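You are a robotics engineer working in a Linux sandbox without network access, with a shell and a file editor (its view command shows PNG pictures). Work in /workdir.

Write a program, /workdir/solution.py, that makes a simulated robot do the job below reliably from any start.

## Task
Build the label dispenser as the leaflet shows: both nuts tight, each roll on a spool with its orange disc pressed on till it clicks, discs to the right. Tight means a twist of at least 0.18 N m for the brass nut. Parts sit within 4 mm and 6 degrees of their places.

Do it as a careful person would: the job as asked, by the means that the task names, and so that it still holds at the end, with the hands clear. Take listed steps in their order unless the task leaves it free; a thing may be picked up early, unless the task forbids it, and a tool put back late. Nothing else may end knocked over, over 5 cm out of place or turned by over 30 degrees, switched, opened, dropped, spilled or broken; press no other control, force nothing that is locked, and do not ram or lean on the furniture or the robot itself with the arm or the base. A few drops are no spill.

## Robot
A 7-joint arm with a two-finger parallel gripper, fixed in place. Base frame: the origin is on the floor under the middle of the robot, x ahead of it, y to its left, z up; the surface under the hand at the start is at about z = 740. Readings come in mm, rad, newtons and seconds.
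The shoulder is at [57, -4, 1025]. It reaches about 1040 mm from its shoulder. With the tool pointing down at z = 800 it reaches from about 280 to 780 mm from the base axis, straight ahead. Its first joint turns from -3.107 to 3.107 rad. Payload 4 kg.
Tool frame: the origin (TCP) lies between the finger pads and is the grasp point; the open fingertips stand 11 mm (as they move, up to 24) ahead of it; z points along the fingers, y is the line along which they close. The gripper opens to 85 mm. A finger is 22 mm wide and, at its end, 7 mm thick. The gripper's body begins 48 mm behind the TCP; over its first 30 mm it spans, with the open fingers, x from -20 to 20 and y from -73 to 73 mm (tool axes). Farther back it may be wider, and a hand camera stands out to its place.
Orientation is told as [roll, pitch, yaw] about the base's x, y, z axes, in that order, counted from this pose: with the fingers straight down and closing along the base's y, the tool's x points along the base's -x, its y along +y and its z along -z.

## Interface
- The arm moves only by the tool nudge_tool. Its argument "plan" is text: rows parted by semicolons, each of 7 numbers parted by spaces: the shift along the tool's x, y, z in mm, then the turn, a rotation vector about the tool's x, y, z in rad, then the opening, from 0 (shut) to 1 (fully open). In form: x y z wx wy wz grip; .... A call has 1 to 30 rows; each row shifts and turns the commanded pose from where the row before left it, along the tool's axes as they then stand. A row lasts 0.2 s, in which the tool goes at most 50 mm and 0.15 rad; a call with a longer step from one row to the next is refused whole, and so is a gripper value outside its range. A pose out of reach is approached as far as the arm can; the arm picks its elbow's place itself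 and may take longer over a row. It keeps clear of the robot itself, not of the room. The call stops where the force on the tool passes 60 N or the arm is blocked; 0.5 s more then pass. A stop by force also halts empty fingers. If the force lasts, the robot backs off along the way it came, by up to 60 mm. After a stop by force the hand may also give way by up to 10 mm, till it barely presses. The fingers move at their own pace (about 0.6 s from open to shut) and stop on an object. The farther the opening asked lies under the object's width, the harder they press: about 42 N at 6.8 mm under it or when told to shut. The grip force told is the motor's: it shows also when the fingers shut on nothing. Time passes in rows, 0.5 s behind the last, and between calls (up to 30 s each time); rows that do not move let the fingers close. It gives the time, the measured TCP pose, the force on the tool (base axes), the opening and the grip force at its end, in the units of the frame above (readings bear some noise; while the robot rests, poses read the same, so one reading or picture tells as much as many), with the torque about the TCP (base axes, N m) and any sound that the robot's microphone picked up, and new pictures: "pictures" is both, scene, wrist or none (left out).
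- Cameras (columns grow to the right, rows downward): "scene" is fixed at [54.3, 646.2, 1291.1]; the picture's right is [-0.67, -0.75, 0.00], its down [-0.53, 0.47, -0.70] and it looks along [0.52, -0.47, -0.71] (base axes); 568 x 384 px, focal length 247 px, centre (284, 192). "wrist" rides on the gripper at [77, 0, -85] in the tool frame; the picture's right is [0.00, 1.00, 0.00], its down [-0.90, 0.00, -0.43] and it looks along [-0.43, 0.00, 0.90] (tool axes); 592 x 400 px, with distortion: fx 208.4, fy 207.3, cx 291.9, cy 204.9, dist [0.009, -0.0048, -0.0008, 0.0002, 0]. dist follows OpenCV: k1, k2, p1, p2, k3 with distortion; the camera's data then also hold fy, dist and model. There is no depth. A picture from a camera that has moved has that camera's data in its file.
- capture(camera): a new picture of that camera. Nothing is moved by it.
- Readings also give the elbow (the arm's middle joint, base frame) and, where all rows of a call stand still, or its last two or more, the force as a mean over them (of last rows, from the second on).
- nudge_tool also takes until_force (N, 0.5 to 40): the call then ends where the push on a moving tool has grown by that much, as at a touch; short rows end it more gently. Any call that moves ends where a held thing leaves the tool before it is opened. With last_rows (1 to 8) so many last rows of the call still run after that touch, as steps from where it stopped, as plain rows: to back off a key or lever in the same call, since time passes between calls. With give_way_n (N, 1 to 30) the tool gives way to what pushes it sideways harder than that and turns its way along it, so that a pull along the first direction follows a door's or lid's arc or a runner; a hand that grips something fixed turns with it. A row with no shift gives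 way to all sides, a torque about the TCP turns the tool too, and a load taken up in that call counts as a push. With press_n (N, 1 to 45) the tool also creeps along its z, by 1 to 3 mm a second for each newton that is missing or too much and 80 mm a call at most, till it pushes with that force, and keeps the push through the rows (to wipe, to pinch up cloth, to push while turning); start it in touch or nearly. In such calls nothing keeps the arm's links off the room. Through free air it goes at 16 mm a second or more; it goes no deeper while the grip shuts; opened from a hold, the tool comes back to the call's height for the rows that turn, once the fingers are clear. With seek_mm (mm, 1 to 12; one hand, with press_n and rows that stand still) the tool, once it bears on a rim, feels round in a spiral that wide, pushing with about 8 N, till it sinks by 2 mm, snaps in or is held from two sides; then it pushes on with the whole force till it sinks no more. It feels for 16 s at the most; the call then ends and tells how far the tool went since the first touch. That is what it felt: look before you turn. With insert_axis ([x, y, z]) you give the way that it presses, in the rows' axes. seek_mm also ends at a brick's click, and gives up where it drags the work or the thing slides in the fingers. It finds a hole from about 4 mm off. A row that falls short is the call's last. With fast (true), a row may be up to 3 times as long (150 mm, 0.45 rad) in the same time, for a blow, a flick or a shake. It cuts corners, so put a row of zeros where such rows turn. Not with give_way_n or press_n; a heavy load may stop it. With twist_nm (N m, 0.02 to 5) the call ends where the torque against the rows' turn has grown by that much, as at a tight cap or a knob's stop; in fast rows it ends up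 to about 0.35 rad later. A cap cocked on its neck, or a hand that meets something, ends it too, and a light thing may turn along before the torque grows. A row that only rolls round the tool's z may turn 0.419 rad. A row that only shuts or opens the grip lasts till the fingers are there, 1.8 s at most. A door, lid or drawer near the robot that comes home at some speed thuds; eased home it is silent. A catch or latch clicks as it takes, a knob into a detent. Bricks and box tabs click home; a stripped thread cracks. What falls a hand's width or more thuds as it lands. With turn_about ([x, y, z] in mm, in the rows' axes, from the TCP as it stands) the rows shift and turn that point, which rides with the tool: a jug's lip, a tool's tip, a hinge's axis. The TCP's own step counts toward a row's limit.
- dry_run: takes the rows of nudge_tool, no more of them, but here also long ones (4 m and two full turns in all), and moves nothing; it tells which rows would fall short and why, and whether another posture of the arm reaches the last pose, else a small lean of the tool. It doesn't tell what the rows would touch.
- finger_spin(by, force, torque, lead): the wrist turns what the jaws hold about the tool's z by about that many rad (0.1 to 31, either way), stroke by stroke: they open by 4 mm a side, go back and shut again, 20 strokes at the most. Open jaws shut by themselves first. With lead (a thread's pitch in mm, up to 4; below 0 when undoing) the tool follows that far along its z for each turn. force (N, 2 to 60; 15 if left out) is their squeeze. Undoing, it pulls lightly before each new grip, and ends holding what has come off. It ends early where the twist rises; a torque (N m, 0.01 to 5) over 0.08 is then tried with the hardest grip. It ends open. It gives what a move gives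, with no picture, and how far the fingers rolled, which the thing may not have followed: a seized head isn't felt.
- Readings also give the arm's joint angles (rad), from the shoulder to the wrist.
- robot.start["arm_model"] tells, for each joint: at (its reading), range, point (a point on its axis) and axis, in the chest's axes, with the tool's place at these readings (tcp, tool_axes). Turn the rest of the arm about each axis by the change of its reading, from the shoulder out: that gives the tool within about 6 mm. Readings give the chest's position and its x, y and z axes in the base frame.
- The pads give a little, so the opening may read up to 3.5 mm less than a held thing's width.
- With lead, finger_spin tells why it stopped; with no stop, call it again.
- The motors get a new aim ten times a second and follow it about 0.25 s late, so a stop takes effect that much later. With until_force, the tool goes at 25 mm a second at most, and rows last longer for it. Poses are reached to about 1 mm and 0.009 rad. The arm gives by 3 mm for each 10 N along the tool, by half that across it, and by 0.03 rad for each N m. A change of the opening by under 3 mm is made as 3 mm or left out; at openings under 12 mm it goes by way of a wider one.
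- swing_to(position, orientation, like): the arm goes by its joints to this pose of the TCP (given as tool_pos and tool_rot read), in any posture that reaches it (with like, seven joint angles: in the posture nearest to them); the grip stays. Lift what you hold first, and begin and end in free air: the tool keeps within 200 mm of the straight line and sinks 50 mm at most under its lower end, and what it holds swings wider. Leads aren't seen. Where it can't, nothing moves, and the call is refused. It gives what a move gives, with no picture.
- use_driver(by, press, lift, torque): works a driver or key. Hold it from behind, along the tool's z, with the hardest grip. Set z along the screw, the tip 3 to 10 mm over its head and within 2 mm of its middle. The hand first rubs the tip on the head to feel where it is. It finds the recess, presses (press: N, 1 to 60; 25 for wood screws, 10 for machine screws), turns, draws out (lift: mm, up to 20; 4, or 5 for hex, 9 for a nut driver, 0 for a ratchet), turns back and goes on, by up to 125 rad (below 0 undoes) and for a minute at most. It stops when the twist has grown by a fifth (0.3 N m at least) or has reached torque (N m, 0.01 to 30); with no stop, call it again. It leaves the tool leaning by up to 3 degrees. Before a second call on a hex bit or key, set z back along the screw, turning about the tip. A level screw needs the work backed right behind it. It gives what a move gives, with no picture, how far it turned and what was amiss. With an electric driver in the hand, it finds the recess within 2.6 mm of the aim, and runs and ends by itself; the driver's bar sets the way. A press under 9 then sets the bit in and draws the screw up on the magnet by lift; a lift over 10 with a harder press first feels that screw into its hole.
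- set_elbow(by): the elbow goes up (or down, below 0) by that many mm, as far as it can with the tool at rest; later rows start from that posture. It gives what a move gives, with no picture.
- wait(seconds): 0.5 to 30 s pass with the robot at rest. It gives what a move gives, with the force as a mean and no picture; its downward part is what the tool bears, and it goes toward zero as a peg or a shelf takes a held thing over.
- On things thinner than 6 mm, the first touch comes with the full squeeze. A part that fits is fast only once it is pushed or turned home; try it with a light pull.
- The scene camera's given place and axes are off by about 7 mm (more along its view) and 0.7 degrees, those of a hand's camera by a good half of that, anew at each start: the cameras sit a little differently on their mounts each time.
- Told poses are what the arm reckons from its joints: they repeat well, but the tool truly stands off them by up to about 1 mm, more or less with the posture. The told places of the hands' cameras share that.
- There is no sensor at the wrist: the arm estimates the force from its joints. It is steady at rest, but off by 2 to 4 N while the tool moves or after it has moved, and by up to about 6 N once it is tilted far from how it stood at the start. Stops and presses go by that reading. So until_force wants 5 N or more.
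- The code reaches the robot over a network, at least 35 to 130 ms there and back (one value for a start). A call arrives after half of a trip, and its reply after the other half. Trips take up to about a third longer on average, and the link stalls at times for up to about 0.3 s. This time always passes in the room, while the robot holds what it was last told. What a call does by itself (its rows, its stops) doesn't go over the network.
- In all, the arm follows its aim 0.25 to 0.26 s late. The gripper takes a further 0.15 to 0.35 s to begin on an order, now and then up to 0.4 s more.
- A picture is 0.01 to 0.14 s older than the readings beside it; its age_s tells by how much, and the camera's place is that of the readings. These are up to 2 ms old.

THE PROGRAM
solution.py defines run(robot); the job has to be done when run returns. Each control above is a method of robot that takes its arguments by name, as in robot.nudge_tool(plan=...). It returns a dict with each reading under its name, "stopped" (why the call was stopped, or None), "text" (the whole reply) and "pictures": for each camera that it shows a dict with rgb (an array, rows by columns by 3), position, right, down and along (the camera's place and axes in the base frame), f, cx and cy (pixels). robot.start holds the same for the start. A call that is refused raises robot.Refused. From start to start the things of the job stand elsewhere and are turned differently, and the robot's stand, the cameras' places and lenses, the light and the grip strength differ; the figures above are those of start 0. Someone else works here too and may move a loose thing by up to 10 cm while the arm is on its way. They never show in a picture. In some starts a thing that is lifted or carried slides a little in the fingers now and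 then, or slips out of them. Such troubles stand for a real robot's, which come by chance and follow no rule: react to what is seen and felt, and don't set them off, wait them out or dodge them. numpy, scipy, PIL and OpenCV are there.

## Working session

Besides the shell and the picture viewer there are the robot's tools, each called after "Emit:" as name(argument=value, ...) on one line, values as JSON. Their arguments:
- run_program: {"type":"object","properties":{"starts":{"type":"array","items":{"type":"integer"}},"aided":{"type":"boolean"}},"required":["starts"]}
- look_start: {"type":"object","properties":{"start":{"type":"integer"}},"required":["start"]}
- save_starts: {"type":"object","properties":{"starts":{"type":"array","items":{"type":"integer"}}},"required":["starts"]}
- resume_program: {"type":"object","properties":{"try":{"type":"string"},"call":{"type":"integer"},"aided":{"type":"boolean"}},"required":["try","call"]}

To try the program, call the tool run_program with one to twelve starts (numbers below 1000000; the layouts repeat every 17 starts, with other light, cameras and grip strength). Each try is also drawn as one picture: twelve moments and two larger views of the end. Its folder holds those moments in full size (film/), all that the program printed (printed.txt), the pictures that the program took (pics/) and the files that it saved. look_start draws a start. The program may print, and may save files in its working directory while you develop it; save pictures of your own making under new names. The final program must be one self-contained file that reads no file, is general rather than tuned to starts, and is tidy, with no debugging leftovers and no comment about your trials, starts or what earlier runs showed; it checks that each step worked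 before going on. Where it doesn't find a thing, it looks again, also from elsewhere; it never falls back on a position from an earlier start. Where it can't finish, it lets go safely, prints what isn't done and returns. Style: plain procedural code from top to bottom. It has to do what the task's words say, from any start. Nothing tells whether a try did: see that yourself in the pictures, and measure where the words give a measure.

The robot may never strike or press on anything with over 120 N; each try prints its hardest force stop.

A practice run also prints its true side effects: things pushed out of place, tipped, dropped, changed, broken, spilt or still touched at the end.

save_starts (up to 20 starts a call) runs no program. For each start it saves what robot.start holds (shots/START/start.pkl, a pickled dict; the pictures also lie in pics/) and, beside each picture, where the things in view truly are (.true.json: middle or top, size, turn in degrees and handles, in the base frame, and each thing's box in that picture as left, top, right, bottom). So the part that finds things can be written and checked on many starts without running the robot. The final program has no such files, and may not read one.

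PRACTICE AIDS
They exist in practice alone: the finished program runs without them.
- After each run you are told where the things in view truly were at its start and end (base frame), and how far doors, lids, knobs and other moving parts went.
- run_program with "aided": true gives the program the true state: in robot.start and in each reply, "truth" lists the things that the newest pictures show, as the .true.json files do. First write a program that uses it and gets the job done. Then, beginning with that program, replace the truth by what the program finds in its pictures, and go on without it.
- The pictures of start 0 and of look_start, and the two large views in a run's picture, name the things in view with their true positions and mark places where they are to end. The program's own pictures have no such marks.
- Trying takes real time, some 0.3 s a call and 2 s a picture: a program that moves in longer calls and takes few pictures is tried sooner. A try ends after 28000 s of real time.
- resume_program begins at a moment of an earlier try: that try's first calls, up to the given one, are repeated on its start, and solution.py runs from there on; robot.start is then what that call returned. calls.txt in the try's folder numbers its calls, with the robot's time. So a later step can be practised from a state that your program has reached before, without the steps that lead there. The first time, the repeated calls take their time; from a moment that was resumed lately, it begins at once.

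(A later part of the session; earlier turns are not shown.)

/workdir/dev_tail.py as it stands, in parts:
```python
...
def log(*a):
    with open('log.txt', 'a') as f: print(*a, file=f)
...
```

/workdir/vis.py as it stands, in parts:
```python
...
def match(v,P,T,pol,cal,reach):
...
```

View /workdir/tmp/a.png

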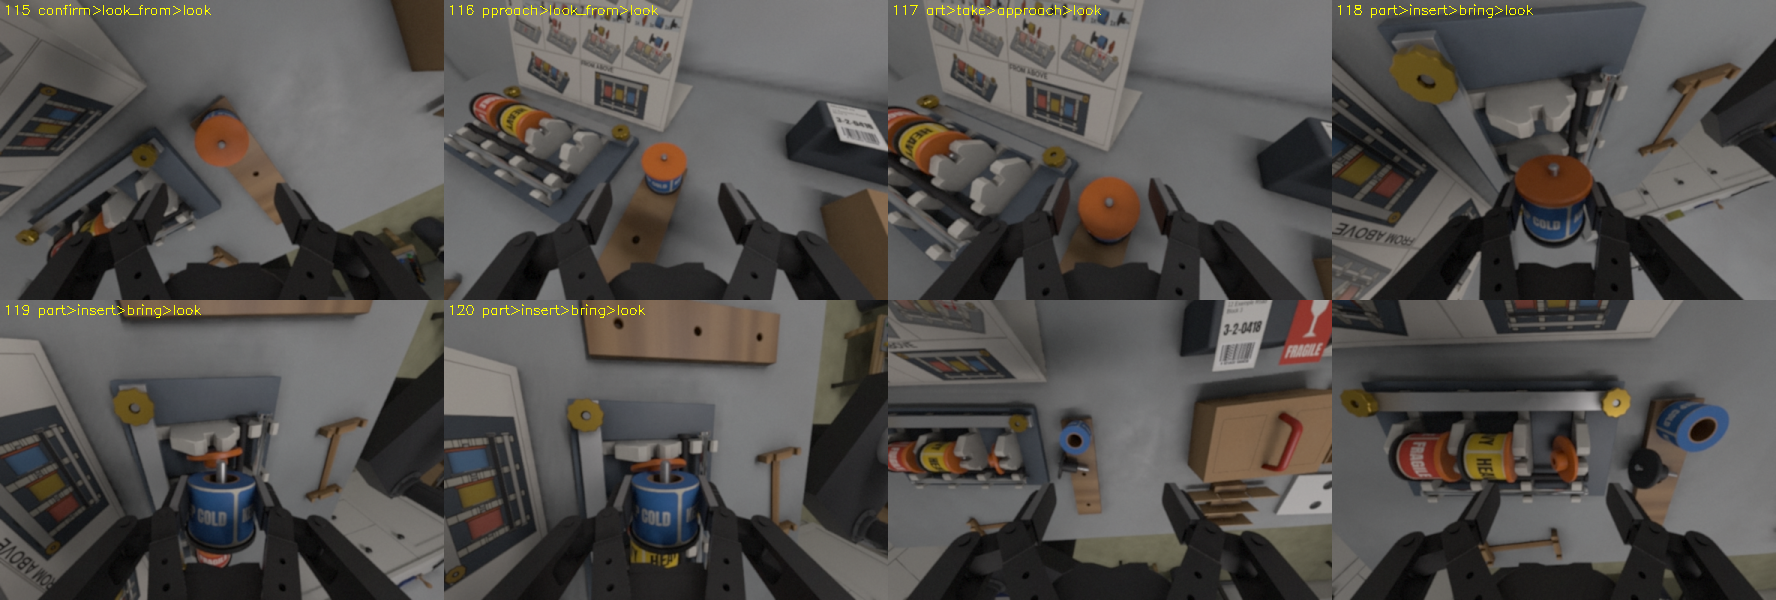

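```bash
cd /workdir && python - <<'EOF'
import glob, re, numpy as np, collections
for kind in ('unit','roll','disc','spool','bar','rod','plate'):
    seq=[]
    for f in sorted(glob.glob('runs/02[0-4]_start*/log.txt')):
        cur=None
        for l in open(f):
            if l.startswith('take '): 
                cur=[] if kind in l.split('[')[0] else None
                if cur is not None: seq.append((f[5:17],cur))
            elif cur is not None and re.match('seated|pushed|sought',l): cur.append(l[:2]+' '+l.split()[1][:4])
            elif cur is not None and l.startswith('SLID'): cur.append('SLID')
    first=[float(c[0][3:]) for _,c in seq if c and c[0].startswith('se')]
    odd=[' '.join(c) for n,c in seq if len(c)>1]
    print(kind,len(first),np.percentile(first,[5,50,90]).round(1), len(odd), odd[:16] if kind in('unit','roll','disc','spool','rod') else [o for o in odd if 'SLID' in o or o.count('se')>1])
EOF
grep -l "heard: pop" runs/*/log.txt; grep -l "leant on" runs/*/log.txt; grep -h "check .* unit\|check steel" runs/02[24]*/log.txt | wc -l
```

```text
unit 112 [-1.8 -1.1 -0.5] 4 ['se 40.1 pu 40.2 so 38.3 se 40.0 pu 39.7 so 38.2 se 39.6 pu 39.5 so 38.7', 'se 8.51 pu -1.1', 'se 8.89 pu -1.0', 'SLID se 36.4 pu 36.4 so 20.2 SLID se 35.6 pu 35.3 so 32.7 se 36.1 pu 36.1 so 36.1']
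roll 113 [-0.7 -0.1  0.3] 1 ['se 26.1 pu -0.9']
disc 92 [-0.7 -0.2 19.6] 38 ['se 7.99 pu 7.49', 'SLID se 16.5 pu -3.0', 'SLID se -2.0', 'SLID se 18.4 pu -1.6', 'SLID se 18.3 pu 18.5 so -2.4', 'SLID se 18.8 pu 18.1 so 11.6', 'SLID se 18.9 pu 12.4 so -1.0', 'SLID se 18.2 pu 17.3 so -2.2', 'SLID se 20.0 pu 18.9 so -3.2', 'SLID se 19.2 pu 8.96', 'SLID se -2.0', 'SLID se 18.7 pu 16.9 so -3.6', 'SLID se -2.4', 'SLID se 17.7 pu 7.31', 'SLID se -1.6', 'SLID se 20.5 pu 20.3 so -2.0']
spool 27 [-0.4  0.2  0.8] 3 ['SLID se 0.29', 'SLID se 6.21 pu 0.71', 'se 5.52 pu 0.42']
bar 41 [ 0.   3.7 10.3] 25 []
rod 80 [-0.3  0.3  0.9] 6 ['se 3.79 pu -0.2', 'se 6.4 pu 6.3', 'se 9.15 pu -0.0', 'se 7.63 pu 0.23', 'se 6.18 pu 0.28', 'se 6.2 pu 6.5 so 0.2']
plate 157 [-0.8  0.   7.6] 40 ['SLID se -1.0', 'SLID se -0.2']
runs/024_start116/log.txt
runs/024_start116/log.txt
112
```

```bash
cd /workdir && ls && ls src && wc -l src/*.py && cat mk.sh fin.py ed.py
```

```text
__pycache__
dev.py
dev_tail.py
drop_tail.py
e1.py
e2.py
ed.py
fin.py
geo.py
lg.sh
lib0.py
lib1.py
lint.py
mk.sh
mont.py
pics
runs
sh.py
shots
sm.sh
solution.py
src
start0
t1.py
t10.py
t11.py
t12.py
t13.py
t14.py
t15.py
t16.py
t17.py
t18.py
t19.py
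t2.py
t20.py
t21.py
t22.py
t23.py
t24.py
t25.py
t26.py
t27.py
t28.py
t29.py
t3.py
t30.py
t31.py
t32.py
t33.py
t34.py
t35.py
t36.py
t37.py
t38.py
t39.py
t4.py
t40.py
t41.py
t42.py
t43.py
t44.py
t5.py
t6.py
t7.py
t8.py
t9.py
tmp
up.py
vis.py
x1.py
x2.py
x3.py
x4.py
x5.py
a_head.py
b_shapes.py
c_vision.py
d_search.py
e_motion.py
f_find.py
g_grips.py
h_skills.py
y_start.py
z_run.py
   63 src/a_head.py
  147 src/b_shapes.py
  171 src/c_vision.py
  116 src/d_search.py
  243 src/e_motion.py
  218 src/f_find.py
  236 src/g_grips.py
  516 src/h_skills.py
   89 src/y_start.py
   31 src/z_run.py
 1830 total
#!/bin/bash
# mk.sh [main-file]: development build
cd /workdir; cat src/[a-y]_*.py ${1:-src/z_run.py} dev_tail.py > solution.py; python -m py_compile solution.py && wc -l solution.py
"""Builds the final solution.py from src/, without the development logs."""
import glob, re, ast
text = "\n\n\n".join(open(f).read().strip("\n") for f in sorted(glob.glob("src/[a-z]_*.py"))) + "\n"
text = text.replace("    log('touch', lower(T))\n", "    lower(T)\n")
out = []
for l in text.split("\n"):
    s = l.strip()
    if s.startswith("log(") or s.startswith("ch = [") or s.startswith("if part['lost'] or score < 0.4: log("):
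        continue
    out.append(l)
text = "\n".join(out)
ast.parse(text)
assert not re.search(r"(?<![\w.\"])(log|tr|xyz)\(", text)
open("solution.py", "w").write(text)
print(len(out), "lines; longest", max(map(len, out)))
def sub(f, a, b):
    s = open('/workdir/src/' + f).read(); assert s.count(a) == 1, (f, a, s.count(a)); open('/workdir/src/' + f, 'w').write(s.replace(a, b))
def cut(f, a, b, new):
    """replace from marker a up to (not including) marker b (None: end)"""
    s = open('/workdir/src/' + f).read(); i = s.index(a); j = len(s) if b is None else s.index(b, i); open('/workdir/src/' + f, 'w').write(s[:i] + new + s[j:])
```

```bash
cd /workdir && cat src/h_skills.py
```

```text
# ---------------------------------------------------------------- keeping track

# Places to look from, in the base's frame: x, y, height, and the camera's turn from the back.
STATIONS = ((0, -20, 220, 0), (-270, 20, 200, 0), (-240, -200, 170, 0), (0, -180, 170, 0),
            (-40, 0, 140, 1.5), (40, 0, 140, -1.5), (290, 50, 220, 0), (290, -130, 220, 0))
MORE_STATIONS = ((-300, 100, 230, 0), (-370, -90, 200, 0.8), (-120, -280, 170, 0), (150, -260, 170, 0),
                 (380, -200, 240, -0.8), (380, 40, 260, -0.5), (-150, -90, 150, 0.6), (170, -70, 160, -0.6))


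def look_over(B, stations):
    """Pictures of the table round the base, which stands at B."""
    back = heading(B[:3, 1])
    return [look_from(viewpoint(apply(B, (x, y, 0)), height, back + turn)) for x, y, height, turn in stations]


def look_round(place):
    """Pictures of a place from three sides, from as low as is safe."""
    B, views = S["base"]["T"], []
    for turn in (1.3, 0, -1.3):
        for more in range(0, 170, 10):
            T = viewpoint(place + more / 400 * (B[:3, 3] - place), 130 + more, heading(B[:3, 1]) + turn)
            if not exposure(T):
                break
        views.append(look_from(T))
    return views


def load_of(anchor):
    return [part for part in S["parts"] if part["on"] is anchor]


def move_anchor(anchor, T):
    """Notes a new pose for the base or the holder, and so for all that stands on it."""
    change = T @ inv(anchor["T"])
    for part in [anchor, *load_of(anchor)]:
        part["T"] = change @ part["T"]


def follow(view, anchor, play):
    """Fits the base or the holder anew, up to play from where it was."""
    old = anchor["T"]
    model = [(name, inv(old) @ T) for part in [anchor, *load_of(anchor)] for name, T in pieces_of(part)]
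    others = pieces_of(S["held"]) if S["held"] else []
    new, quality = fit([view], model, old, (play, play, 0, 0, 0, 0.003 * play), others=others, reach=int(3 + 2 * play))
    log('follow', anchor['kind'], xyz(new) - xyz(old), round(quality, 2))
    if quality < 0.3:
        raise Trouble(f"the {anchor['kind']} is not where it was")
    move_anchor(anchor, new)


def least_score(kind):
    return 0.2 if kind == FAINT or sort_of(kind) == "unit" else 0.33


def best_match(views, part, play=4.0):
    """(score, pose) of a part that rests as it did: in its old place, unless it is clearly shifted or gone."""
    kind, old = part["kind"], part["T"]
    T, score = judge(views, kind, old, around(old[:3, 3], part), play)
    log('again', kind, xyz(T) - xyz(old), round(score, 2))
    for other_score, other in candidates(views[:1], kind, 1, part, old[:3, 3], 130, views[1:]):
        explains = score < least_score(kind) or clashes(kind, other, pieces_of(part))
        if explains and other_score > max(score + 0.08, SURE):
            score, T = other_score, other
            log('better', round(score, 2), xyz(T))
    if KINDS[kind][2] == np.pi and T[:3, 0] @ old[:3, 0] < 0:
        T = T @ pose(turn=np.pi * Z)
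    return score, T


def seek(views, kind, half, lifts, best):
    """Searches the views for a part that lies anyhow, and looks closer at what they suggest.
    Gives the (score, pose) of a find that clearly beats best, or else best."""
    tries = best_of([guess for view in views for guess in guesses(view, kind, aim_of(view), half, lifts)], 16)
    hints = [settle([view for view in views if sees(view, middle_of(kind, T))], kind, T) for _, T in tries]
    for hint, T in best_of(hints, 3):
        log('   hint', round(hint, 2), middle_of(kind, T), round(np.degrees(tilt_of(T))))
        if hint > max(best[0] + 0.05, 0.2):
            found = settle(look_round(middle_of(kind, T)), kind, T)
            if found[0] > max(best[0] + 0.1, least_score(kind)):
                best = found
    return best


def locate(part):
    """Seeks a part that may have fallen or been moved: where it was, else close by, else anywhere on the table.
    Tells whether it was seen."""
    kind, was = part["kind"], part["T"]
    part["lost"] = True
    views, others = look_round(middle_of(kind, was)), around(was[:3, 3])
    score, T = settle(views, kind, was)
    log('locate', kind, round(score, 2), (inv(was) @ T)[:3, 3], round(np.degrees(tilt_of(inv(was) @ T))))
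    if part["on"] is not None or kind == FAINT and borne(kind, was, others):
        snug, snug_score = judge(views, kind, was, others, 2.0)
        log('   snug', round(snug_score, 2))
        if snug_score > 0.8 * score:
            score, T = snug_score + 0.1, snug
    if score < 0.5:
        score, T = seek(views, kind, 170, (0, 14, 28, 42, 56), (score, T))
    for stations in (STATIONS, MORE_STATIONS):
        if score < least_score(kind):
            score, T = seek(look_over(S["base"]["T"], stations), kind, 230, (0, 18), (score, T))
    part["lost"] = False
    if score < 0.6 * least_score(kind):
        log('UNSEEN', kind)
        return False
    if not alike_poses(T, was, kind, 4.5):
        part.update(on=None, strayed=True)
    if part["on"] is None:
        if sort_of(kind) == "rod":
            T = T @ pose(turn=np.arctan2(-T[2, 1], T[2, 2]) * X)
        flat = turned_about(T, middle_of(kind, T), between(T[:3, 2], Z))
        flat = shifted(flat, (TABLE - points_of(kind, flat)[:, 2].min()) * Z)
        part["T"] = flat if alike_poses(T, flat, kind, 3.5) else T
    log('located', kind, round(score, 2), middle_of(kind, T), round(xyz(T)[3]), round(np.degrees(tilt_of(T))), 'on' if part['on'] else 'loose'); tr(kind)
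    return True


def find(part):
    if not locate(part):
        raise Unfinished(f"the {part['kind']} is nowhere to be seen")


def inspect():
    """Checks all parts against new pictures, and seeks those that are no longer in their places.
    Gives those that were not seen: another part may cover them for now."""
    views = look_over(S["base"]["T"], STATIONS)
    for part in [S["base"], S["holder"], *(part for part in S["parts"] if not part["fixed"])]:
        kind, place = part["kind"], part["T"][:3, 3]
        near = sorted((view for view in views if sees(view, place)), key=lambda view: norm(aim_of(view) - place))
        if part["fixed"]:
            score, T = best_match(near, part)
            if score < 0.6 * least_score(kind):
                raise Unfinished(f"the {kind} is nowhere to be seen")
            move_anchor(part, T)
        else:
            T, score = judge(near, kind, part["T"], around(place, part))
            part["lost"] |= part is S["busy"] or score < least_score(kind) or not alike_poses(T, part["T"], kind, 4.5)
            if part['lost'] or score < 0.4: log('  check', kind, round(score, 2), xyz(T) - xyz(part['T']), part['lost'])
    lost = sorted((part for part in S["parts"] if part["lost"]), key=lambda part: part is S["busy"])
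    unseen = [part for part in lost if not locate(part)]
    S["busy"] = None
    return unseen


# ---------------------------------------------------------------- taking and placing

def vantage(part, grip):
    """A pose for looking at a part, turned as the grip is."""
    length = np.ptp(points_of(part["kind"], np.eye(4)), axis=0).max()
    T = part["T"] @ grip["pose"] @ pose((-20, 0, -45 - 0.3 * length))
    return in_range(within_reach(overhead(T), part["T"][:3, 3]))


def approach(part, grip):
    """Brings the open fingers to just above the part, making sure on the way that it is still there."""
    kind, before = part["kind"], part["T"]
    score, T = best_match([look_from(vantage(part, grip))], part)
    seen = score > (least_score(kind) if kind == FAINT else SURE)
    if seen:
        part["T"] = T
    if not seen or not alike_poses(T, before, kind, 6):
        find(part)
        if not alike_poses(part["T"], before, kind, 6):
            raise Trouble(f"the {kind} is not where it was")
    T = within_reach(part["T"] @ grip["pose"], part["T"][:3, 3])
    top = obstacle_points(T[:3, 3], None)
    top = top[np.linalg.norm(top[:, :2] - T[:2, 3], axis=1) < 70, 2].max()
    travel(overhead(T), grip["opening"])
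    move(shifted(T, (top + 6 - lowest_tip(T, grip["width"])) * way_up(T)), within=1.5)
    score, T = best_match([look()], part, 2.0)
    if score < 0.1 or score > SURE and not alike_poses(T, part["T"], kind, 12):
        S["failed"].append(part["T"] @ grip["pose"])
        raise Trouble(f"the {kind} is no longer under the fingers")
    if score > 0.6 * least_score(kind) and alike_poses(T, part["T"], kind, 4):
        part["T"] = T


def take(part, grip):
    """Grips the part and notes how it lies between the fingers."""
    if grip["cost"] == np.inf:
        raise Unfinished(f"the {part['kind']} is out of reach")
    log('take', part['kind'], xyz(part['T']), 'cost', round(grip['cost'], 1), 'w', grip.get('width'), 'tilt', round(np.degrees(norm(lean_and_azimuth(part['T'] @ grip['pose'])[0]))))
    S.update(busy=part, clicked=False)
    approach(part, grip)
    S["failed"].append(within_reach(part["T"] @ grip["pose"], part["T"][:3, 3]))
    if not reaches(S["failed"][-1], 5):
        raise Trouble(f"the fingers met something at the {part['kind']}")
    set_fingers(0)
    log('width', S['width'])
    if not -4 < S["width"] - grip["width"] < 2.5:
        raise Trouble(f"the {part['kind']} is not between the fingers")
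    S["failed"].pop()
    miss = inv(S["tool"]) @ part["T"] @ grip["pose"]
    S.update({"held": part, "grip": grip, "gripped width": S["width"],
              "in hand": pose(miss[:3, 3] * (1, 0, 1), turn_of(miss) * Y) @ inv(grip["pose"])})
    part.update(on=None, home=part["T"])
    map_relief()


def check_hold(view):
    """Finds out how the held part lies in the fingers. A tall part may have swung round between them, or slid down
    as it hangs now or as it was lifted."""
    part, tool = S["held"], view["tool"]
    model, held = KINDS[part["kind"]][0], tool @ S["in hand"]
    spot = tool @ pose((fingertip(S["width"]) - 10) * Z)
    tall, play = sort_of(part["kind"]) in ("plate", "spool", "roll", "unit"), 0.5 if part["kind"] == FAINT else 2
    snug, loose = (play, 0.4, play * tall, 0, 0.01 * tall, 0.003), (3 * play, 0.6, 2 * play, 0, 0.06 * play, 0.005)
    starts = [held]
    if tall:
        starts += [shifted(held, by * down) for by in (9, 18) for down in (-Z, held[:3, :3] @ -part["home"][2, :3])]
        starts = [turned_about(T, spot[:3, 3], angle * tool[:3, 1]) for T in starts for angle in (0, -0.35, 0.35)]
    slid = max((fit([view], model, start, loose, spot, reach=14) for start in starts), key=lambda found: found[1])[0]
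    slid, slid_quality = fit([view], model, slid, loose, spot, reach=8)
    T, quality = fit([view], model, held, snug, spot, reach=8)
    seen = scan(view, model, T, 2, ())
    ch = [inv(spot) @ A @ inv(held) @ spot for A in (T, slid)]
    log('   in hand', part['kind'], ch[0][:3, 3], round(quality, 2), '|', ch[1][:3, 3], round(np.degrees(turn_of(ch[1]))[1], 1), round(slid_quality, 2), 'px', seen and round(np.percentile(abs(misfit([seen], slid)), 80), 1))
    if seen and slid_quality > 1.25 * quality and np.percentile(abs(misfit([seen], slid)), 80) > 1.8:
        log('SLID')
        T, quality = slid, slid_quality
    part["T"], S["in hand"] = T, inv(tool) @ T
    map_relief()
    if quality < (0.35 if tall else 0.2):
        raise Trouble(f"the {part['kind']} sits askew in the fingers")


def bring(anchor, place, gap):
    """Carries the held part to gap above its place on the anchor, checks both by picture, and lines them up.
    Gives the tool's pose with the part in its place."""
    aim, alike = anchor["T"] @ place, S["grip"]["alike"]
    index = easiest([aim @ G for G in alike], S["width"] + 6, obstacle_points(aim[:3, 3], None), aim[:3, 3])[1]
    twin = alike[index] @ inv(S["grip"]["pose"])
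    over = shifted(within_reach(aim @ twin @ inv(S["in hand"]), aim[:3, 3]), (gap + 19) * Z)
    if off(over) < 15:
        move(over)
    else:
        travel(over)
    view = look()
    check_hold(view)
    follow(view, anchor, 2.0)
    aim = anchor["T"] @ place
    seat = within_reach(aim @ twin @ inv(S["in hand"]), aim[:3, 3])
    if lower(shifted(seat, gap * Z), step=5) < 2:
        move(shifted(seat, gap * Z), within=0.6)
    return seat


def insert(anchor, place, depth, caught):
    """Sets the held part into its place, depth below the opening's rim. Where it stops higher than caught above
    that place, it feels for the opening, then lifts, looks and tries again."""
    for aside in (6, -12, 6):
        seat = bring(anchor, place, depth + 5)
        left = lower(seat, 4.0)
        log('seated', round(left, 2))
        if left > 2.5:
            left = lower(seat, 4.0, force=10)
            log('pushed', round(left, 2))
        if left > caught:
            nudge([S["aim"]], press_n=9, seek_mm=4, insert_axis=(-S["aim"][2, :3]).tolist())
            left = S["tool"][2, 3] - seat[2, 3]
            log('sought', round(left, 2), S['tool'][:2, 3] - seat[:2, 3])
        if left <= caught:
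            return
        move(shifted(seat, (depth + 24) * Z))
        if sort_of(S["held"]["kind"]) == "rod":     # one of its heads may have met an end plate
            S["in hand"] = S["in hand"] @ pose(aside * X)
    raise Trouble(f"the {S['held']['kind']} does not go in")


def let_go(spare=6, back=0):
    """Opens the fingers a little and draws them back, up and clear."""
    S["held"]["T"] = S["tool"] @ S["in hand"]
    S["held"] = None
    set_fingers(S["gripped width"] + spare)
    if back:
        move(S["aim"] @ pose(-back * Z))
    rise(35)


def put_down(home):
    """Sets the held part down in a pose."""
    T = within_reach(home @ inv(S["in hand"]), home[:3, 3])
    travel(shifted(T, 30 * Z))
    lower(T, 8.0, 4.0)
    let_go(9, 16)


def confirm(part, anchor, place):
    """Checks by picture that the part lies in its place, and notes it there."""
    kind, near = part["kind"], (anchor["T"] @ place)[:3, 3]
    view = look_from(within_reach(overhead(S["tool"] @ pose((-20, 0, -25))), near))
    follow(view, anchor, 6.0)
    aim, model, others = anchor["T"] @ place, KINDS[kind][0], around(near, part)
    part.update(T=aim, on=anchor)
    snug, quality = fit([view], model, aim, (1.5, 1.5, 1.5, 0, 0, 0.01), others=others, reach=4)
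    loose, loose_quality = fit([view], model, aim, (6, 6, 6, 0.07, 0.07, 0.05), others=others, reach=12)
    log('confirm', kind, (inv(aim) @ snug)[:3, 3], round(quality, 2), '|', (inv(aim) @ loose)[:3, 3], np.degrees(turn_of(inv(aim) @ loose)), round(loose_quality, 2))
    elsewhere = loose_quality > quality + 0.12 and not alike_poses(loose, aim, kind, 4)
    if quality < 0.35 or elsewhere or not alike_poses(snug, aim, kind, 4.5):
        find(part)
    if part["on"] is None:
        raise Trouble(f"the {kind} is not in its place")
    S["busy"] = None


def set_right(part, pinch):
    """Pinches a fallen part, turns it as upright as the hand can, and sets it down on a free spot."""
    take(part, pinch)
    part["home"] = free_spot()
    put_down(part["home"])
    find(part)
    part["strayed"] = tilt_of(part["T"]) > 0.5


def next_grip(part, aim):
    """The grip that takes a part to aim, or the pinch that must set it right first."""
    grip = choose_grip(part, aim)
    fallen = tilt_of(part["T"]) > (0.5 if part["kind"] == "spool" else 0.15)
    wedged = part["strayed"] and grip["cost"] > CRAMPED
    return choose_pinch(part) if (fallen or wedged) and sort_of(part["kind"]) in PINCHES else grip


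def fit_part(kind, anchor, place, depth, caught):
    """Sees to it that a part of a kind sits in its place on the anchor. Gives that part."""
    for _ in range(6):
        aim = anchor["T"] @ place
        for part in parts(kind):
            if part["on"] is not anchor and alike_poses(part["T"], aim, kind, 3):
                part.update(T=aim, on=anchor)
            if part["on"] is anchor and alike_poses(part["T"], aim, kind, 9):
                return part
        choices = [(part, next_grip(part, aim)) for part in parts(kind) if part["on"] is not anchor]
        costs = [grip["cost"] + 0.12 * norm((part["T"] - aim)[:3, 3]) - 40 * part["strayed"] for part, grip in choices]
        part, grip = choices[np.argmin(costs)]
        if "alike" in grip:
            take(part, grip)
            insert(anchor, place, depth, caught)
            let_go()
            confirm(part, anchor, place)
        else:
            set_right(part, grip)
    raise Trouble(f"the {kind} does not stand up")


def free_hand():
    """Puts back whatever is in the fingers and lifts them clear."""
    if S["held"]:
        try:
            put_down(S["held"]["home"])
        except Trouble as trouble:
            print(f"While putting a part back, {trouble}.")
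    S["held"] = None
    set_fingers(S["width"] + 8)
    nudge(glide(S["aim"], overhead(S["aim"]), 25.0))


# ---------------------------------------------------------------- the nuts

NUT_CLEAR = 39.0        # the opening that lets the fingers swing round a nut
TIGHT = 0.18            # N m; the pads slip over the nut's flutes before they can do the thread harm


def stroke_poses(nut, count):
    """The tool's poses along one clockwise stroke on a nut, and the stroke's angle. Upright, the camera keeps to the
    side, away from the leaflet; where the arm is too short for that, the hand leans back and swings round the nut."""
    centre = nut["T"][:3, 3]
    for tilt in np.radians((0, 10, 13, 16, 19, 22)):
        azimuth, sweep = (outward(centre), 1.5) if tilt else (heading(S["base"]["T"][:3, 1]) - 1.65, 1.9)
        depth = (5.5 - 11 * np.sin(tilt)) / np.cos(tilt) - fingertip(GRIPS["nut"][0])
        T = hand(centre + 9.5 * Z, azimuth) @ pose(turn=tilt * Y) @ pose(depth * Z)
        poses = [turned_about(T, centre, angle * Z) for angle in np.linspace(sweep / 2, -sweep / 2, count)]
        if max(norm(arm_to(T)) for T in poses) < FARTHEST + 4:
            break
    return poses, sweep


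def straddle(nut):
    """Sets the open fingers down round a nut on its stud."""
    T = stroke_poses(nut, 2)[0][-1]
    follow(look_from(within_reach(overhead(T @ pose((-20, 0, -40))), nut["T"][:3, 3])), S["base"], 8.0)
    T = stroke_poses(nut, 2)[0][-1]
    move(shifted(T, 30 * Z), NUT_CLEAR)
    move(shifted(T, 15 * Z), within=1.0)
    if not reaches(T, 2.5):
        raise Trouble("the fingers met something at the nut")


def turns_left(nut):
    return (nut["T"][2, 3] - TABLE - NUT_SEAT) / PITCH


def screw(nut, turns):
    """Turns the nut between the fingers down, stroke by stroke. The strokes' middle gives way to the stud's pull."""
    for _ in range(round(turns * 2 * np.pi / stroke_poses(nut, 2)[1])):
        poses, sweep = stroke_poses(nut, 15)
        nudge([S["aim"]] + poses[-2::-1], NUT_CLEAR)
        unloaded = S["reply"]["force"]
        if not nudge(poses, 0) or abs(S["width"] - GRIPS["nut"][0]) > 3:
            raise Trouble("the nut is not between the fingers")
        pull = np.subtract(S["reply"]["force"], unloaded)
        log('stroke', S["reply"]["wrist_torque"][2], list(pull.round(1)), S["width"])
        nut["T"] = shifted(nut["T"], (*0.06 * pull[:2], -PITCH * min(sweep / (2 * np.pi), turns_left(nut))))
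        nut["fixed"] = turns_left(nut) < 4.5
    set_fingers(NUT_CLEAR)


def holding_twist(nut):
    """The twist with which the nut resists the fingers. Single readings are rough, so the highest of several short
    turns are set against those of the same turns with open fingers."""
    poses = stroke_poses(nut, 21)[0]
    highest = []
    for opening in (NUT_CLEAR, 0):
        nudge(poses[19:11:-1])
        set_fingers(opening)
        twists = []
        for T in poses[13:]:
            nudge([T])
            twists.append(S["reply"]["wrist_torque"][2])
        log('twists', opening, np.array(twists))
        highest.append(np.mean(sorted(twists)[-3:]))
    set_fingers(NUT_CLEAR)
    log('holding', round(highest[1] - highest[0], 2))
    return highest[1] - highest[0]


def run_down(nut):
    """Turns a nut down to half a turn short of the bar."""
    if turns_left(nut) > 1:
        straddle(nut)
        screw(nut, turns_left(nut) - 0.5)
        rise(35)


def tighten(nut):
    """Turns a nut until it twice resists as a tight one does."""
    straddle(nut)
    screw(nut, turns_left(nut) + 0.4)
    for turns in (0.3, 0.3, 0.6, 1, 2, 3):
        twist = holding_twist(nut)
        if twist >= TIGHT:
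            twist = min(twist, holding_twist(nut))
        if twist >= TIGHT:
            print(f"A nut holds {twist:.2f} N m.")
            return rise(35)
        screw(nut, turns)
    raise Trouble("the nut does not get tight")


def check_down(nut):
    """Checks by picture that a nut has gone down to the bar."""
    place = nut["T"][:3, 3]
    T = fit(look_round(place), single("nut"), nut["T"], (2, 2, 6, 0, 0, 0), others=around(place, nut))[0]
    log('down', T[:3, 3] - place); tr('nut')
    if T[2, 3] - place[2] > 3.5:
        nut["T"] = shifted(nut["T"], (T[2, 3] - place[2]) * Z)
        raise Trouble("the nut is not down on the bar")


# ---------------------------------------------------------------- the spools

def note_seated(spool):
    """Tells whether a spool stands in a hole of the holder, and if so notes it there."""
    holder = S["holder"]
    flange = apply(inv(holder["T"]) @ spool["T"], 10 * Z)
    if tilt_of(spool["T"]) < 0.1 and min(norm(flange - (x, 0, HOLE_FLOOR + 10)) for x in HOLES) < 3.5:
        spool.update(T=holder["T"] @ pose((*flange[:2], HOLE_FLOOR)), on=holder)
    return spool["on"] is holder


def seat_spools():
    """Stands each loose spool in a free hole of the holder."""
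    holder = S["holder"]
    for spool in parts("spool"):
        if not note_seated(spool):
            find(spool)
            note_seated(spool)
    while any(spool["on"] is None for spool in parts("spool")):
        taken = [(inv(holder["T"]) @ part["T"])[0, 3] for part in load_of(holder)]
        free = [x for x in HOLES if all(abs(x - other) > 20 for other in taken)]
        loose = [spool["T"][:3, 3] for spool in parts("spool") if spool["on"] is None]
        x = max(free, key=lambda x: min(norm(apply(holder["T"], x * X) - place) for place in loose))
        fit_part("spool", holder, pose((x, 0, HOLE_FLOOR)), 8, 3)


def press_disc(disc, home):
    """Pushes the disc down to home with a fingertip on either side of the spool's pin, till it clicks."""
    opening, place = GRIPS["press"][0], home[:3, 3]
    tools = [home @ G for alike in grips("press") for G in alike]
    T = within_reach(tools[easiest(tools, opening, obstacle_points(place, disc), place)[1]], place)
    travel(shifted(T, 25 * Z), opening)
    move(shifted(T, 18 * Z), within=1.0)
    log('touch', lower(T))
    for force in (30, 40):
        if not S["clicked"]:
            lower(T, 16.0, 2.0, force)
            log('press', force, S['tool'][2, 3] - T[2, 3], S['clicked'])
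    if not S["clicked"]:
        raise Trouble("the disc does not click")


def load_spool(colour):
    """Puts a roll and a disc on the foremost spool, which makes a unit of the three."""
    seat_spools()
    holder, roll = S["holder"], parts(colour + " roll")[0]
    spool = min(parts("spool"), key=lambda spool: (norm((spool["T"] - roll["T"])[:2, 3]) > 6,
                                                   (inv(S["base"]["T"]) @ spool["T"])[1, 3]))
    place = inv(holder["T"]) @ spool["T"]
    fit_part(colour + " roll", holder, place @ pose(ROLL_SEAT * Z), 54, 20)
    spool["fixed"] = roll["fixed"] = True
    disc = fit_part("disc", holder, place @ pose((DISC_SEAT + 1.2) * Z), 23, 5)
    press_disc(disc, holder["T"] @ place @ pose(DISC_SEAT * Z))
    forget(spool, roll, disc)
    add_part(colour + " unit", holder["T"] @ place, holder)
    rise(35)
```

```bash
cd /workdir && cat src/y_start.py src/z_run.py src/e_motion.py
```

```text
# ---------------------------------------------------------------- the job

def begin(robot):
    S.update(robot=robot, mount=np.eye(4), opening=OPEN, held=None, busy=None, clicked=False, tight=False, failed=[])
    note(robot.start)
    joints = robot.start["arm_model"]["point"]
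    S["shoulder"] = np.array(robot.start["chest position"]) + (*joints[0][:2], joints[1][2])
    S["eye"] = inv(S["tool"]) @ told_pose(robot.start["pictures"]["wrist"])


def find_base():
    """The base's rough pose, from the fixed camera or else from the hand's."""
    B = base_in(make_view(S["robot"].start["pictures"]["scene"]), (400, 100), 800)
    for azimuth in (0, 0.6, 1.2, -0.6, -1.2):
        if B is None:
            view = look_from(viewpoint(S["shoulder"] + 400 * level(azimuth), 280, azimuth))
            B = base_in(view, aim_of(view), 320)
    if B is None:
        raise Unfinished("the base is nowhere to be seen")
    return B


def survey():
    """Finds the base, sets up the hand's camera on it, and takes stock of the parts around it."""
    S["parts"] = []
    B = find_base()
    views = look_over(B, STATIONS)
    B = base_in(views[0], B[:3, 3], 120)
    if B is None:
        raise Trouble("the base is not where it seemed to be")
    S["base"] = add_part("base", calibrate(views, pose((*B[:2, 3], TABLE), heading(B[:3, 0]) * Z)))
    log('mount', S['mount'][:3, 3], np.degrees(turn_of(S['mount'])), 'base', xyz(S['base']['T']))
    take_stock(views)
    for station in MORE_STATIONS:
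        if missing():
            log('missing', missing())
            views += look_over(S["base"]["T"], [station])
            take_stock(views[-1:], views[:-1])
    if missing():
        raise Trouble("not in sight: " + ", ".join(missing()))
    S["holder"] = parts("holder")[0]
    map_ground()


def fit_plates():
    for x in SLOTS[::-1]:
        fit_part("plate", S["base"], pose((x, 0, SLOT_FLOOR)), 10, 2.5)


def fit_bar():
    fit_part("bar", S["base"], pose((0, STUD_Y, BAR_SEAT)), 23, 7)
    for plate in parts("plate"):
        plate["fixed"] = True


def fit_nuts():
    """The first nut stops short of the bar, which would tip up at its other end; then both are tightened in turn."""
    first = fit_part("nut", S["base"], pose((-STUD_X, STUD_Y, NUT_START)), 4, 1)
    run_down(first)
    parts("bar")[0]["fixed"] = True
    second = fit_part("nut", S["base"], pose((STUD_X, STUD_Y, NUT_START)), 4, 1)
    if not S["tight"]:
        for nut in (second, first, second):
            tighten(nut)
        for nut in (second, first):
            check_down(nut)
        S["tight"] = True


def fit_rods():
    for kind, y in (("rubber rod", RUBBER_NOTCH), ("steel rod", STEEL_NOTCH)):
        fit_part(kind, S["base"], pose((0, y, 34.7)), 14, 2.5)


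def fit_roll(colour, x):
    if not parts(colour + " unit"):
        load_spool(colour)
    fit_part(colour + " unit", S["base"], pose((x - 32.5, PIN_NOTCH, 54), np.pi / 2 * Y), 16, 8)
    parts("rubber rod")[0]["fixed"] = True


def check_all():
    for part in inspect():
        find(part)
    for part in S["parts"]:
        if part["on"] is None and not part["fixed"]:
            raise Trouble(f"the {part['kind']} has left its place")


# A step that is done already does nothing, so after a mishap they are all gone through again.
STEPS = [("the side plates", fit_plates), ("the locking bar", fit_bar), ("the nuts", fit_nuts), ("the rods", fit_rods),
         ("the red roll", fit_roll, "red", -69), ("the yellow roll", fit_roll, "yellow", 0),
         ("the blue roll", fit_roll, "blue", 69), ("the last check", check_all)]
MISHAPS = 14            # so many are borne before the job is given up


def run(robot):
    begin(robot)
    done = 0
    for _ in range(MISHAPS):
        try:
            if "ground" in S:
                inspect()
            else:
                survey()
            for done, (_, step, *details) in enumerate(STEPS):
                step(*details)
                log('DONE', _)
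            print("The dispenser is built.")
            return
        except Trouble as trouble:
            print(f"Trying again: {trouble}.")
            log('TROUBLE', trouble)
        except (Unfinished, robot.Refused) as reason:
            print(f"Giving up: {reason}.")
            log('STOPPED', reason)
            break
        finally:
            free_hand()
    print("Not done: " + ", ".join(step[0] for step in STEPS[done:]) + ".")
# ---------------------------------------------------------------- moving the arm

OPEN = 85.0
OVERHEAD = TABLE + 95           # above all the job's parts
CLEARANCE = 24.0                # kept under a part that is carried
WRIST = 310.0                   # from the wrist's middle joint to the TCP
NEAREST, FARTHEST = 262.0, 710.0  # the wrist's useful distances from the shoulder


class Trouble(Exception):
    """A step did not work; it may be tried again."""


class Unfinished(Exception):
    """The job cannot be finished."""


def note(reply):
    S["reply"], S["width"] = reply, reply["gripper_width"]
    turn = Rotation.from_euler("xyz", reply["tool_rot"]).as_rotvec()
    S["aim"] = S["tool"] = pose(reply["tool_pos"], turn) @ pose(turn=np.pi * Y)
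    S["clicked"] |= "snap" in reply["text"] or "click" in reply["text"]
    return reply


def hand(place, azimuth, lean=(0, 0, 0)):
    """The tool pointing down with its camera toward azimuth, then turned by lean."""
    return pose(place, lean) @ pose(turn=azimuth * Z) @ pose(turn=np.pi * X)


def lean_and_azimuth(T):
    lean = between(-Z, T[:3, 2])
    return lean, heading(apply(pose(turn=-lean), T[:3, 0]))


def arm_to(T):
    """From the shoulder to the wrist, with the tool at T."""
    return T[:3, 3] - WRIST * T[:3, 2] - S["shoulder"]


def outward(place):
    return heading(place - S["shoulder"])


def turned_about(T, pivot, turn):
    return pose(pivot, turn) @ pose(-np.array(pivot)) @ T


def within_reach(T, pivot):
    """T, leant about pivot as little as it takes for the arm to get there."""
    for _ in range(120):
        arm = arm_to(T)
        if norm(arm) <= FARTHEST:
            break
        T = turned_about(T, pivot, 0.01 * np.cross(level(heading(arm)), Z))
    return T


def glide(start, goal, stride=45.0, roll=None):
    """Poses for a straight move that begins and ends softly."""
    (lean0, azimuth0), (lean1, azimuth1) = lean_and_azimuth(start), lean_and_azimuth(goal)
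    roll = wrap(azimuth1 - azimuth0) if roll is None else roll
    length = max(norm(goal[:3, 3] - start[:3, 3]) / stride, np.hypot(norm(lean1 - lean0), roll) / 0.13)
    steps = np.ones(int(np.ceil(length)) + 1 if length > 0.3 else 1)
    steps[[0, -1]] = 0.5
    return [hand(start[:3, 3] + k * (goal[:3, 3] - start[:3, 3]), azimuth0 + k * roll, lean0 + k * (lean1 - lean0))
            for k in np.cumsum(steps) / steps.sum()]


def nudge(poses, opening=None, **options):
    """Takes the tool through the poses, with one opening or one for each. Tells whether nothing stopped it."""
    openings = np.clip(np.broadcast_to(S["opening"] if opening is None else opening, len(poses)), 0, OPEN)
    S["opening"] = float(openings[-1])
    queue = list(zip(poses, openings))
    while queue:
        rows, at = [], S["aim"]
        while queue and len(rows) < 30:
            step = inv(at) @ queue[0][0]
            step = np.r_[step[:3, 3], turn_of(step)]
            count = np.ceil(max(norm(step[:3]) / 49, norm(step[3:]) / 0.148, 1))
            rows.append(" ".join(f"{v:.4f}" for v in (*step / count, queue[0][1] / OPEN)))
            at = at @ pose(step[:3] / count, step[3:] / count)
            if count == 1:
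                queue.pop(0)
        reply = note(S["robot"].nudge_tool(plan="; ".join(rows), **options))
        parted = "left the tool" in reply["text"]
        if S["held"] and S["opening"] == 0 and (parted or S["width"] < S["gripped width"] - 5):
            part, S["held"] = S["held"], None
            part["T"] = S["tool"] @ S["in hand"]
            log('DROP', part['kind'], xyz(part['T']))
            raise Trouble(f"the {part['kind']} slipped out of the fingers")
        if reply["stopped"] or "stopped in row" in reply["text"]:
            return parted
        miss = inv(at) @ S["tool"]
        if S["opening"] == 0 and not S["held"]:     # what the fingers grip may pull the arm off its aim
            S["aim"] = at
        elif norm(miss[:3, 3]) < 1.2:               # the arm scatters about its aim: follow only the mean
            S["aim"] = at @ pose(0.3 * miss[:3, 3], 0.5 * turn_of(miss))
    return True


def apart(a, b):
    """How far two poses are apart, with a turn counted at 100 mm."""
    return max(norm(a[:3, 3] - b[:3, 3]), 100 * norm(turn_of(inv(a) @ b)))


def off(T):
    return apart(T, S["aim"])


def move(T, opening=None, within=15.0):
    """A straight move through free air, corrected until the tool is that near to T."""
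    for _ in range(4):
        if not nudge(glide(S["aim"], T), opening) or norm(S["reply"]["force"]) > 15:
            raise Trouble("the arm was stopped on its way")
        if off(T) < within:
            return
    if off(T) > within + 2:
        raise Trouble("the arm does not reach its aim")


def set_fingers(opening):
    nudge([S["aim"]], opening)


def cells(points):
    """Where points lie in the maps, which have 5 mm cells."""
    return tuple(np.clip(np.int32(points[:, 1::-1] / 5 + 260), 0, 519).T)


def overhead(T):
    """T, raised till the empty hand passes over everything."""
    lowest = min(apply(T, corners(*box))[:, 2].min() for box in hand_boxes(S["opening"]))
    return shifted(T, max(OVERHEAD - lowest, 0) * Z)


def carrying_height(T, close):
    """The height at which the hand at T and its load pass over what lies near them, or else close by them."""
    points = apply(T, S["load"])
    return T[2, 3] + (S["close relief" if close else "relief"][cells(points)] + CLEARANCE - points[:, 2]).max()


def in_range(T):
    """T, shifted toward or from the robot as far as the arm needs."""
    arm = arm_to(T)
    flat = norm(arm[:2])
    allowed = np.clip(flat, *np.sqrt(np.maximum(np.array([NEAREST, FARTHEST + 8]) ** 2 - arm[2] ** 2, 0)))
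    return shifted(T, (allowed - flat) * level(heading(arm)))


def low_way(start, goal, roll, bow):
    """Poses for carrying from over start to over goal, bowed to the side, each just clear of what lies near."""
    span = goal[:3, 3] - start[:3, 3]
    poses = [start, *glide(start, goal, 30 / (1 + 2 * abs(bow) / (norm(span) + 30)), roll)]
    sideways = bow * np.sin(np.linspace(0, np.pi, len(poses)))
    poses = [in_range(shifted(T, by * level(heading(span) + np.pi / 2))) for T, by in zip(poses, sideways)]
    needs = np.array([carrying_height(T, min(norm((T - end)[:2, 3]) for end in (start, goal)) < 25) for T in poses])
    needs[[0, -1]] = np.maximum(needs[[0, -1]], (start[2, 3], goal[2, 3]))
    index = np.arange(len(poses))
    heights = (needs - 25 * np.maximum(abs(index[:, None] - index) - 1, 0)).max(1)
    return [shifted(T, (z - T[2, 3]) * Z) for T, z in zip(poses, heights)]


def hazard(poses):
    """A way is the worse for a load the longer and higher it is, and the more it leaves the known table."""
    places = np.array([T[:3, 3] for T in poses])
    lengths = np.linalg.norm(np.gradient(places[:, :2], axis=0), axis=1)
    return (places[:, 2] - TABLE + 5 * S["table"][cells(places)]) @ lengths


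def lift_elbow():
    arm, upper = arm_to(S["tool"]), np.array(S["reply"]["elbow"]) - S["shoulder"]
    if abs(upper @ level(heading(arm) + np.pi / 2)) > 70:
        note(S["robot"].set_elbow(by=200))


def travel(goal, opening=None):
    """Up, across and down to goal, rolling the way that the last joint allows."""
    start = S["aim"]
    roll = wrap(lean_and_azimuth(goal)[1] - lean_and_azimuth(start)[1])
    now = lean_and_azimuth(start)[1] - heading(arm_to(start))
    joint = S["reply"]["joint angles"][6]
    then = joint + wrap(now - joint) + roll - wrap(heading(arm_to(goal)) - heading(arm_to(start)))
    if abs(then) > np.pi:
        roll -= 2 * np.pi * np.sign(then)
    if S["held"]:
        bows = (0, -50, 50, -100, 100, -150, 150, -200, 200)
        across = min((low_way(start, goal, roll, bow) for bow in bows), key=hazard)
    else:
        across = [overhead(T) for T in (start, *glide(overhead(start), overhead(goal), 40.0, roll))]
    above = [shifted(T, (over[2, 3] - T[2, 3]) * Z) for T, over in ((start, across[0]), (goal, across[-1]))]
    if not nudge([in_range(T) for T in glide(start, above[0], 25.0) + across[1:]], opening):
        raise Trouble("the arm was stopped on its way")
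    lift_elbow()
    if off(above[1]) > 15:
        move(in_range(above[1]))
    if off(goal) > 5:
        move(goal)


def lower(T, beyond=0.0, step=2.5, force=6):
    """Sinks slowly to T and a little beyond, stopping at a touch. Gives the height left above T."""
    nudge(glide(S["aim"], shifted(T, -beyond * Z), step), until_force=force)
    return S["tool"][2, 3] - T[2, 3]


def reaches(T, step):
    """Lowers the open fingers to T. The force is only an estimate, so a touch counts once it is felt twice."""
    return any(lower(T, step=step) < 3 for _ in range(2))


def rise(by, opening=None):
    move(shifted(S["aim"], by * Z), opening, within=25)


def look():
    return make_view(S["robot"].capture(camera="wrist")["pictures"]["wrist"], S["width"])


def viewpoint(place, height, azimuth):
    """A pose for looking down on a place of the table."""
    place = np.array([place[0], place[1], TABLE])
    return in_range(within_reach(hand(place + height * Z, azimuth), place))


def unwind():
    """Swings the arm, high up and near the robot, into its plain posture: elbow up, no joint near its end."""
    azimuth = outward(S["tool"][:3, 3])
    place = S["shoulder"] + 400 * level(azimuth) + 30 * Z
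    raised = shifted(S["aim"], (place[2] - S["aim"][2, 3]) * Z)
    nudge(glide(S["aim"], raised) + glide(raised, pose(place - raised[:3, 3]) @ raised))
    note(S["robot"].swing_to(position=place.tolist(), orientation=[0, 0, wrap(azimuth + np.pi)],
                             like=[azimuth, 0.3, 0, 1.4, 0, 1.4, 0]))


def look_from(T):
    joints = S["reply"]["joint angles"]
    if joints[5] < 0 or max(np.abs(joints)) > 3.0:
        unwind()
    travel(T, OPEN)
    return look()
```

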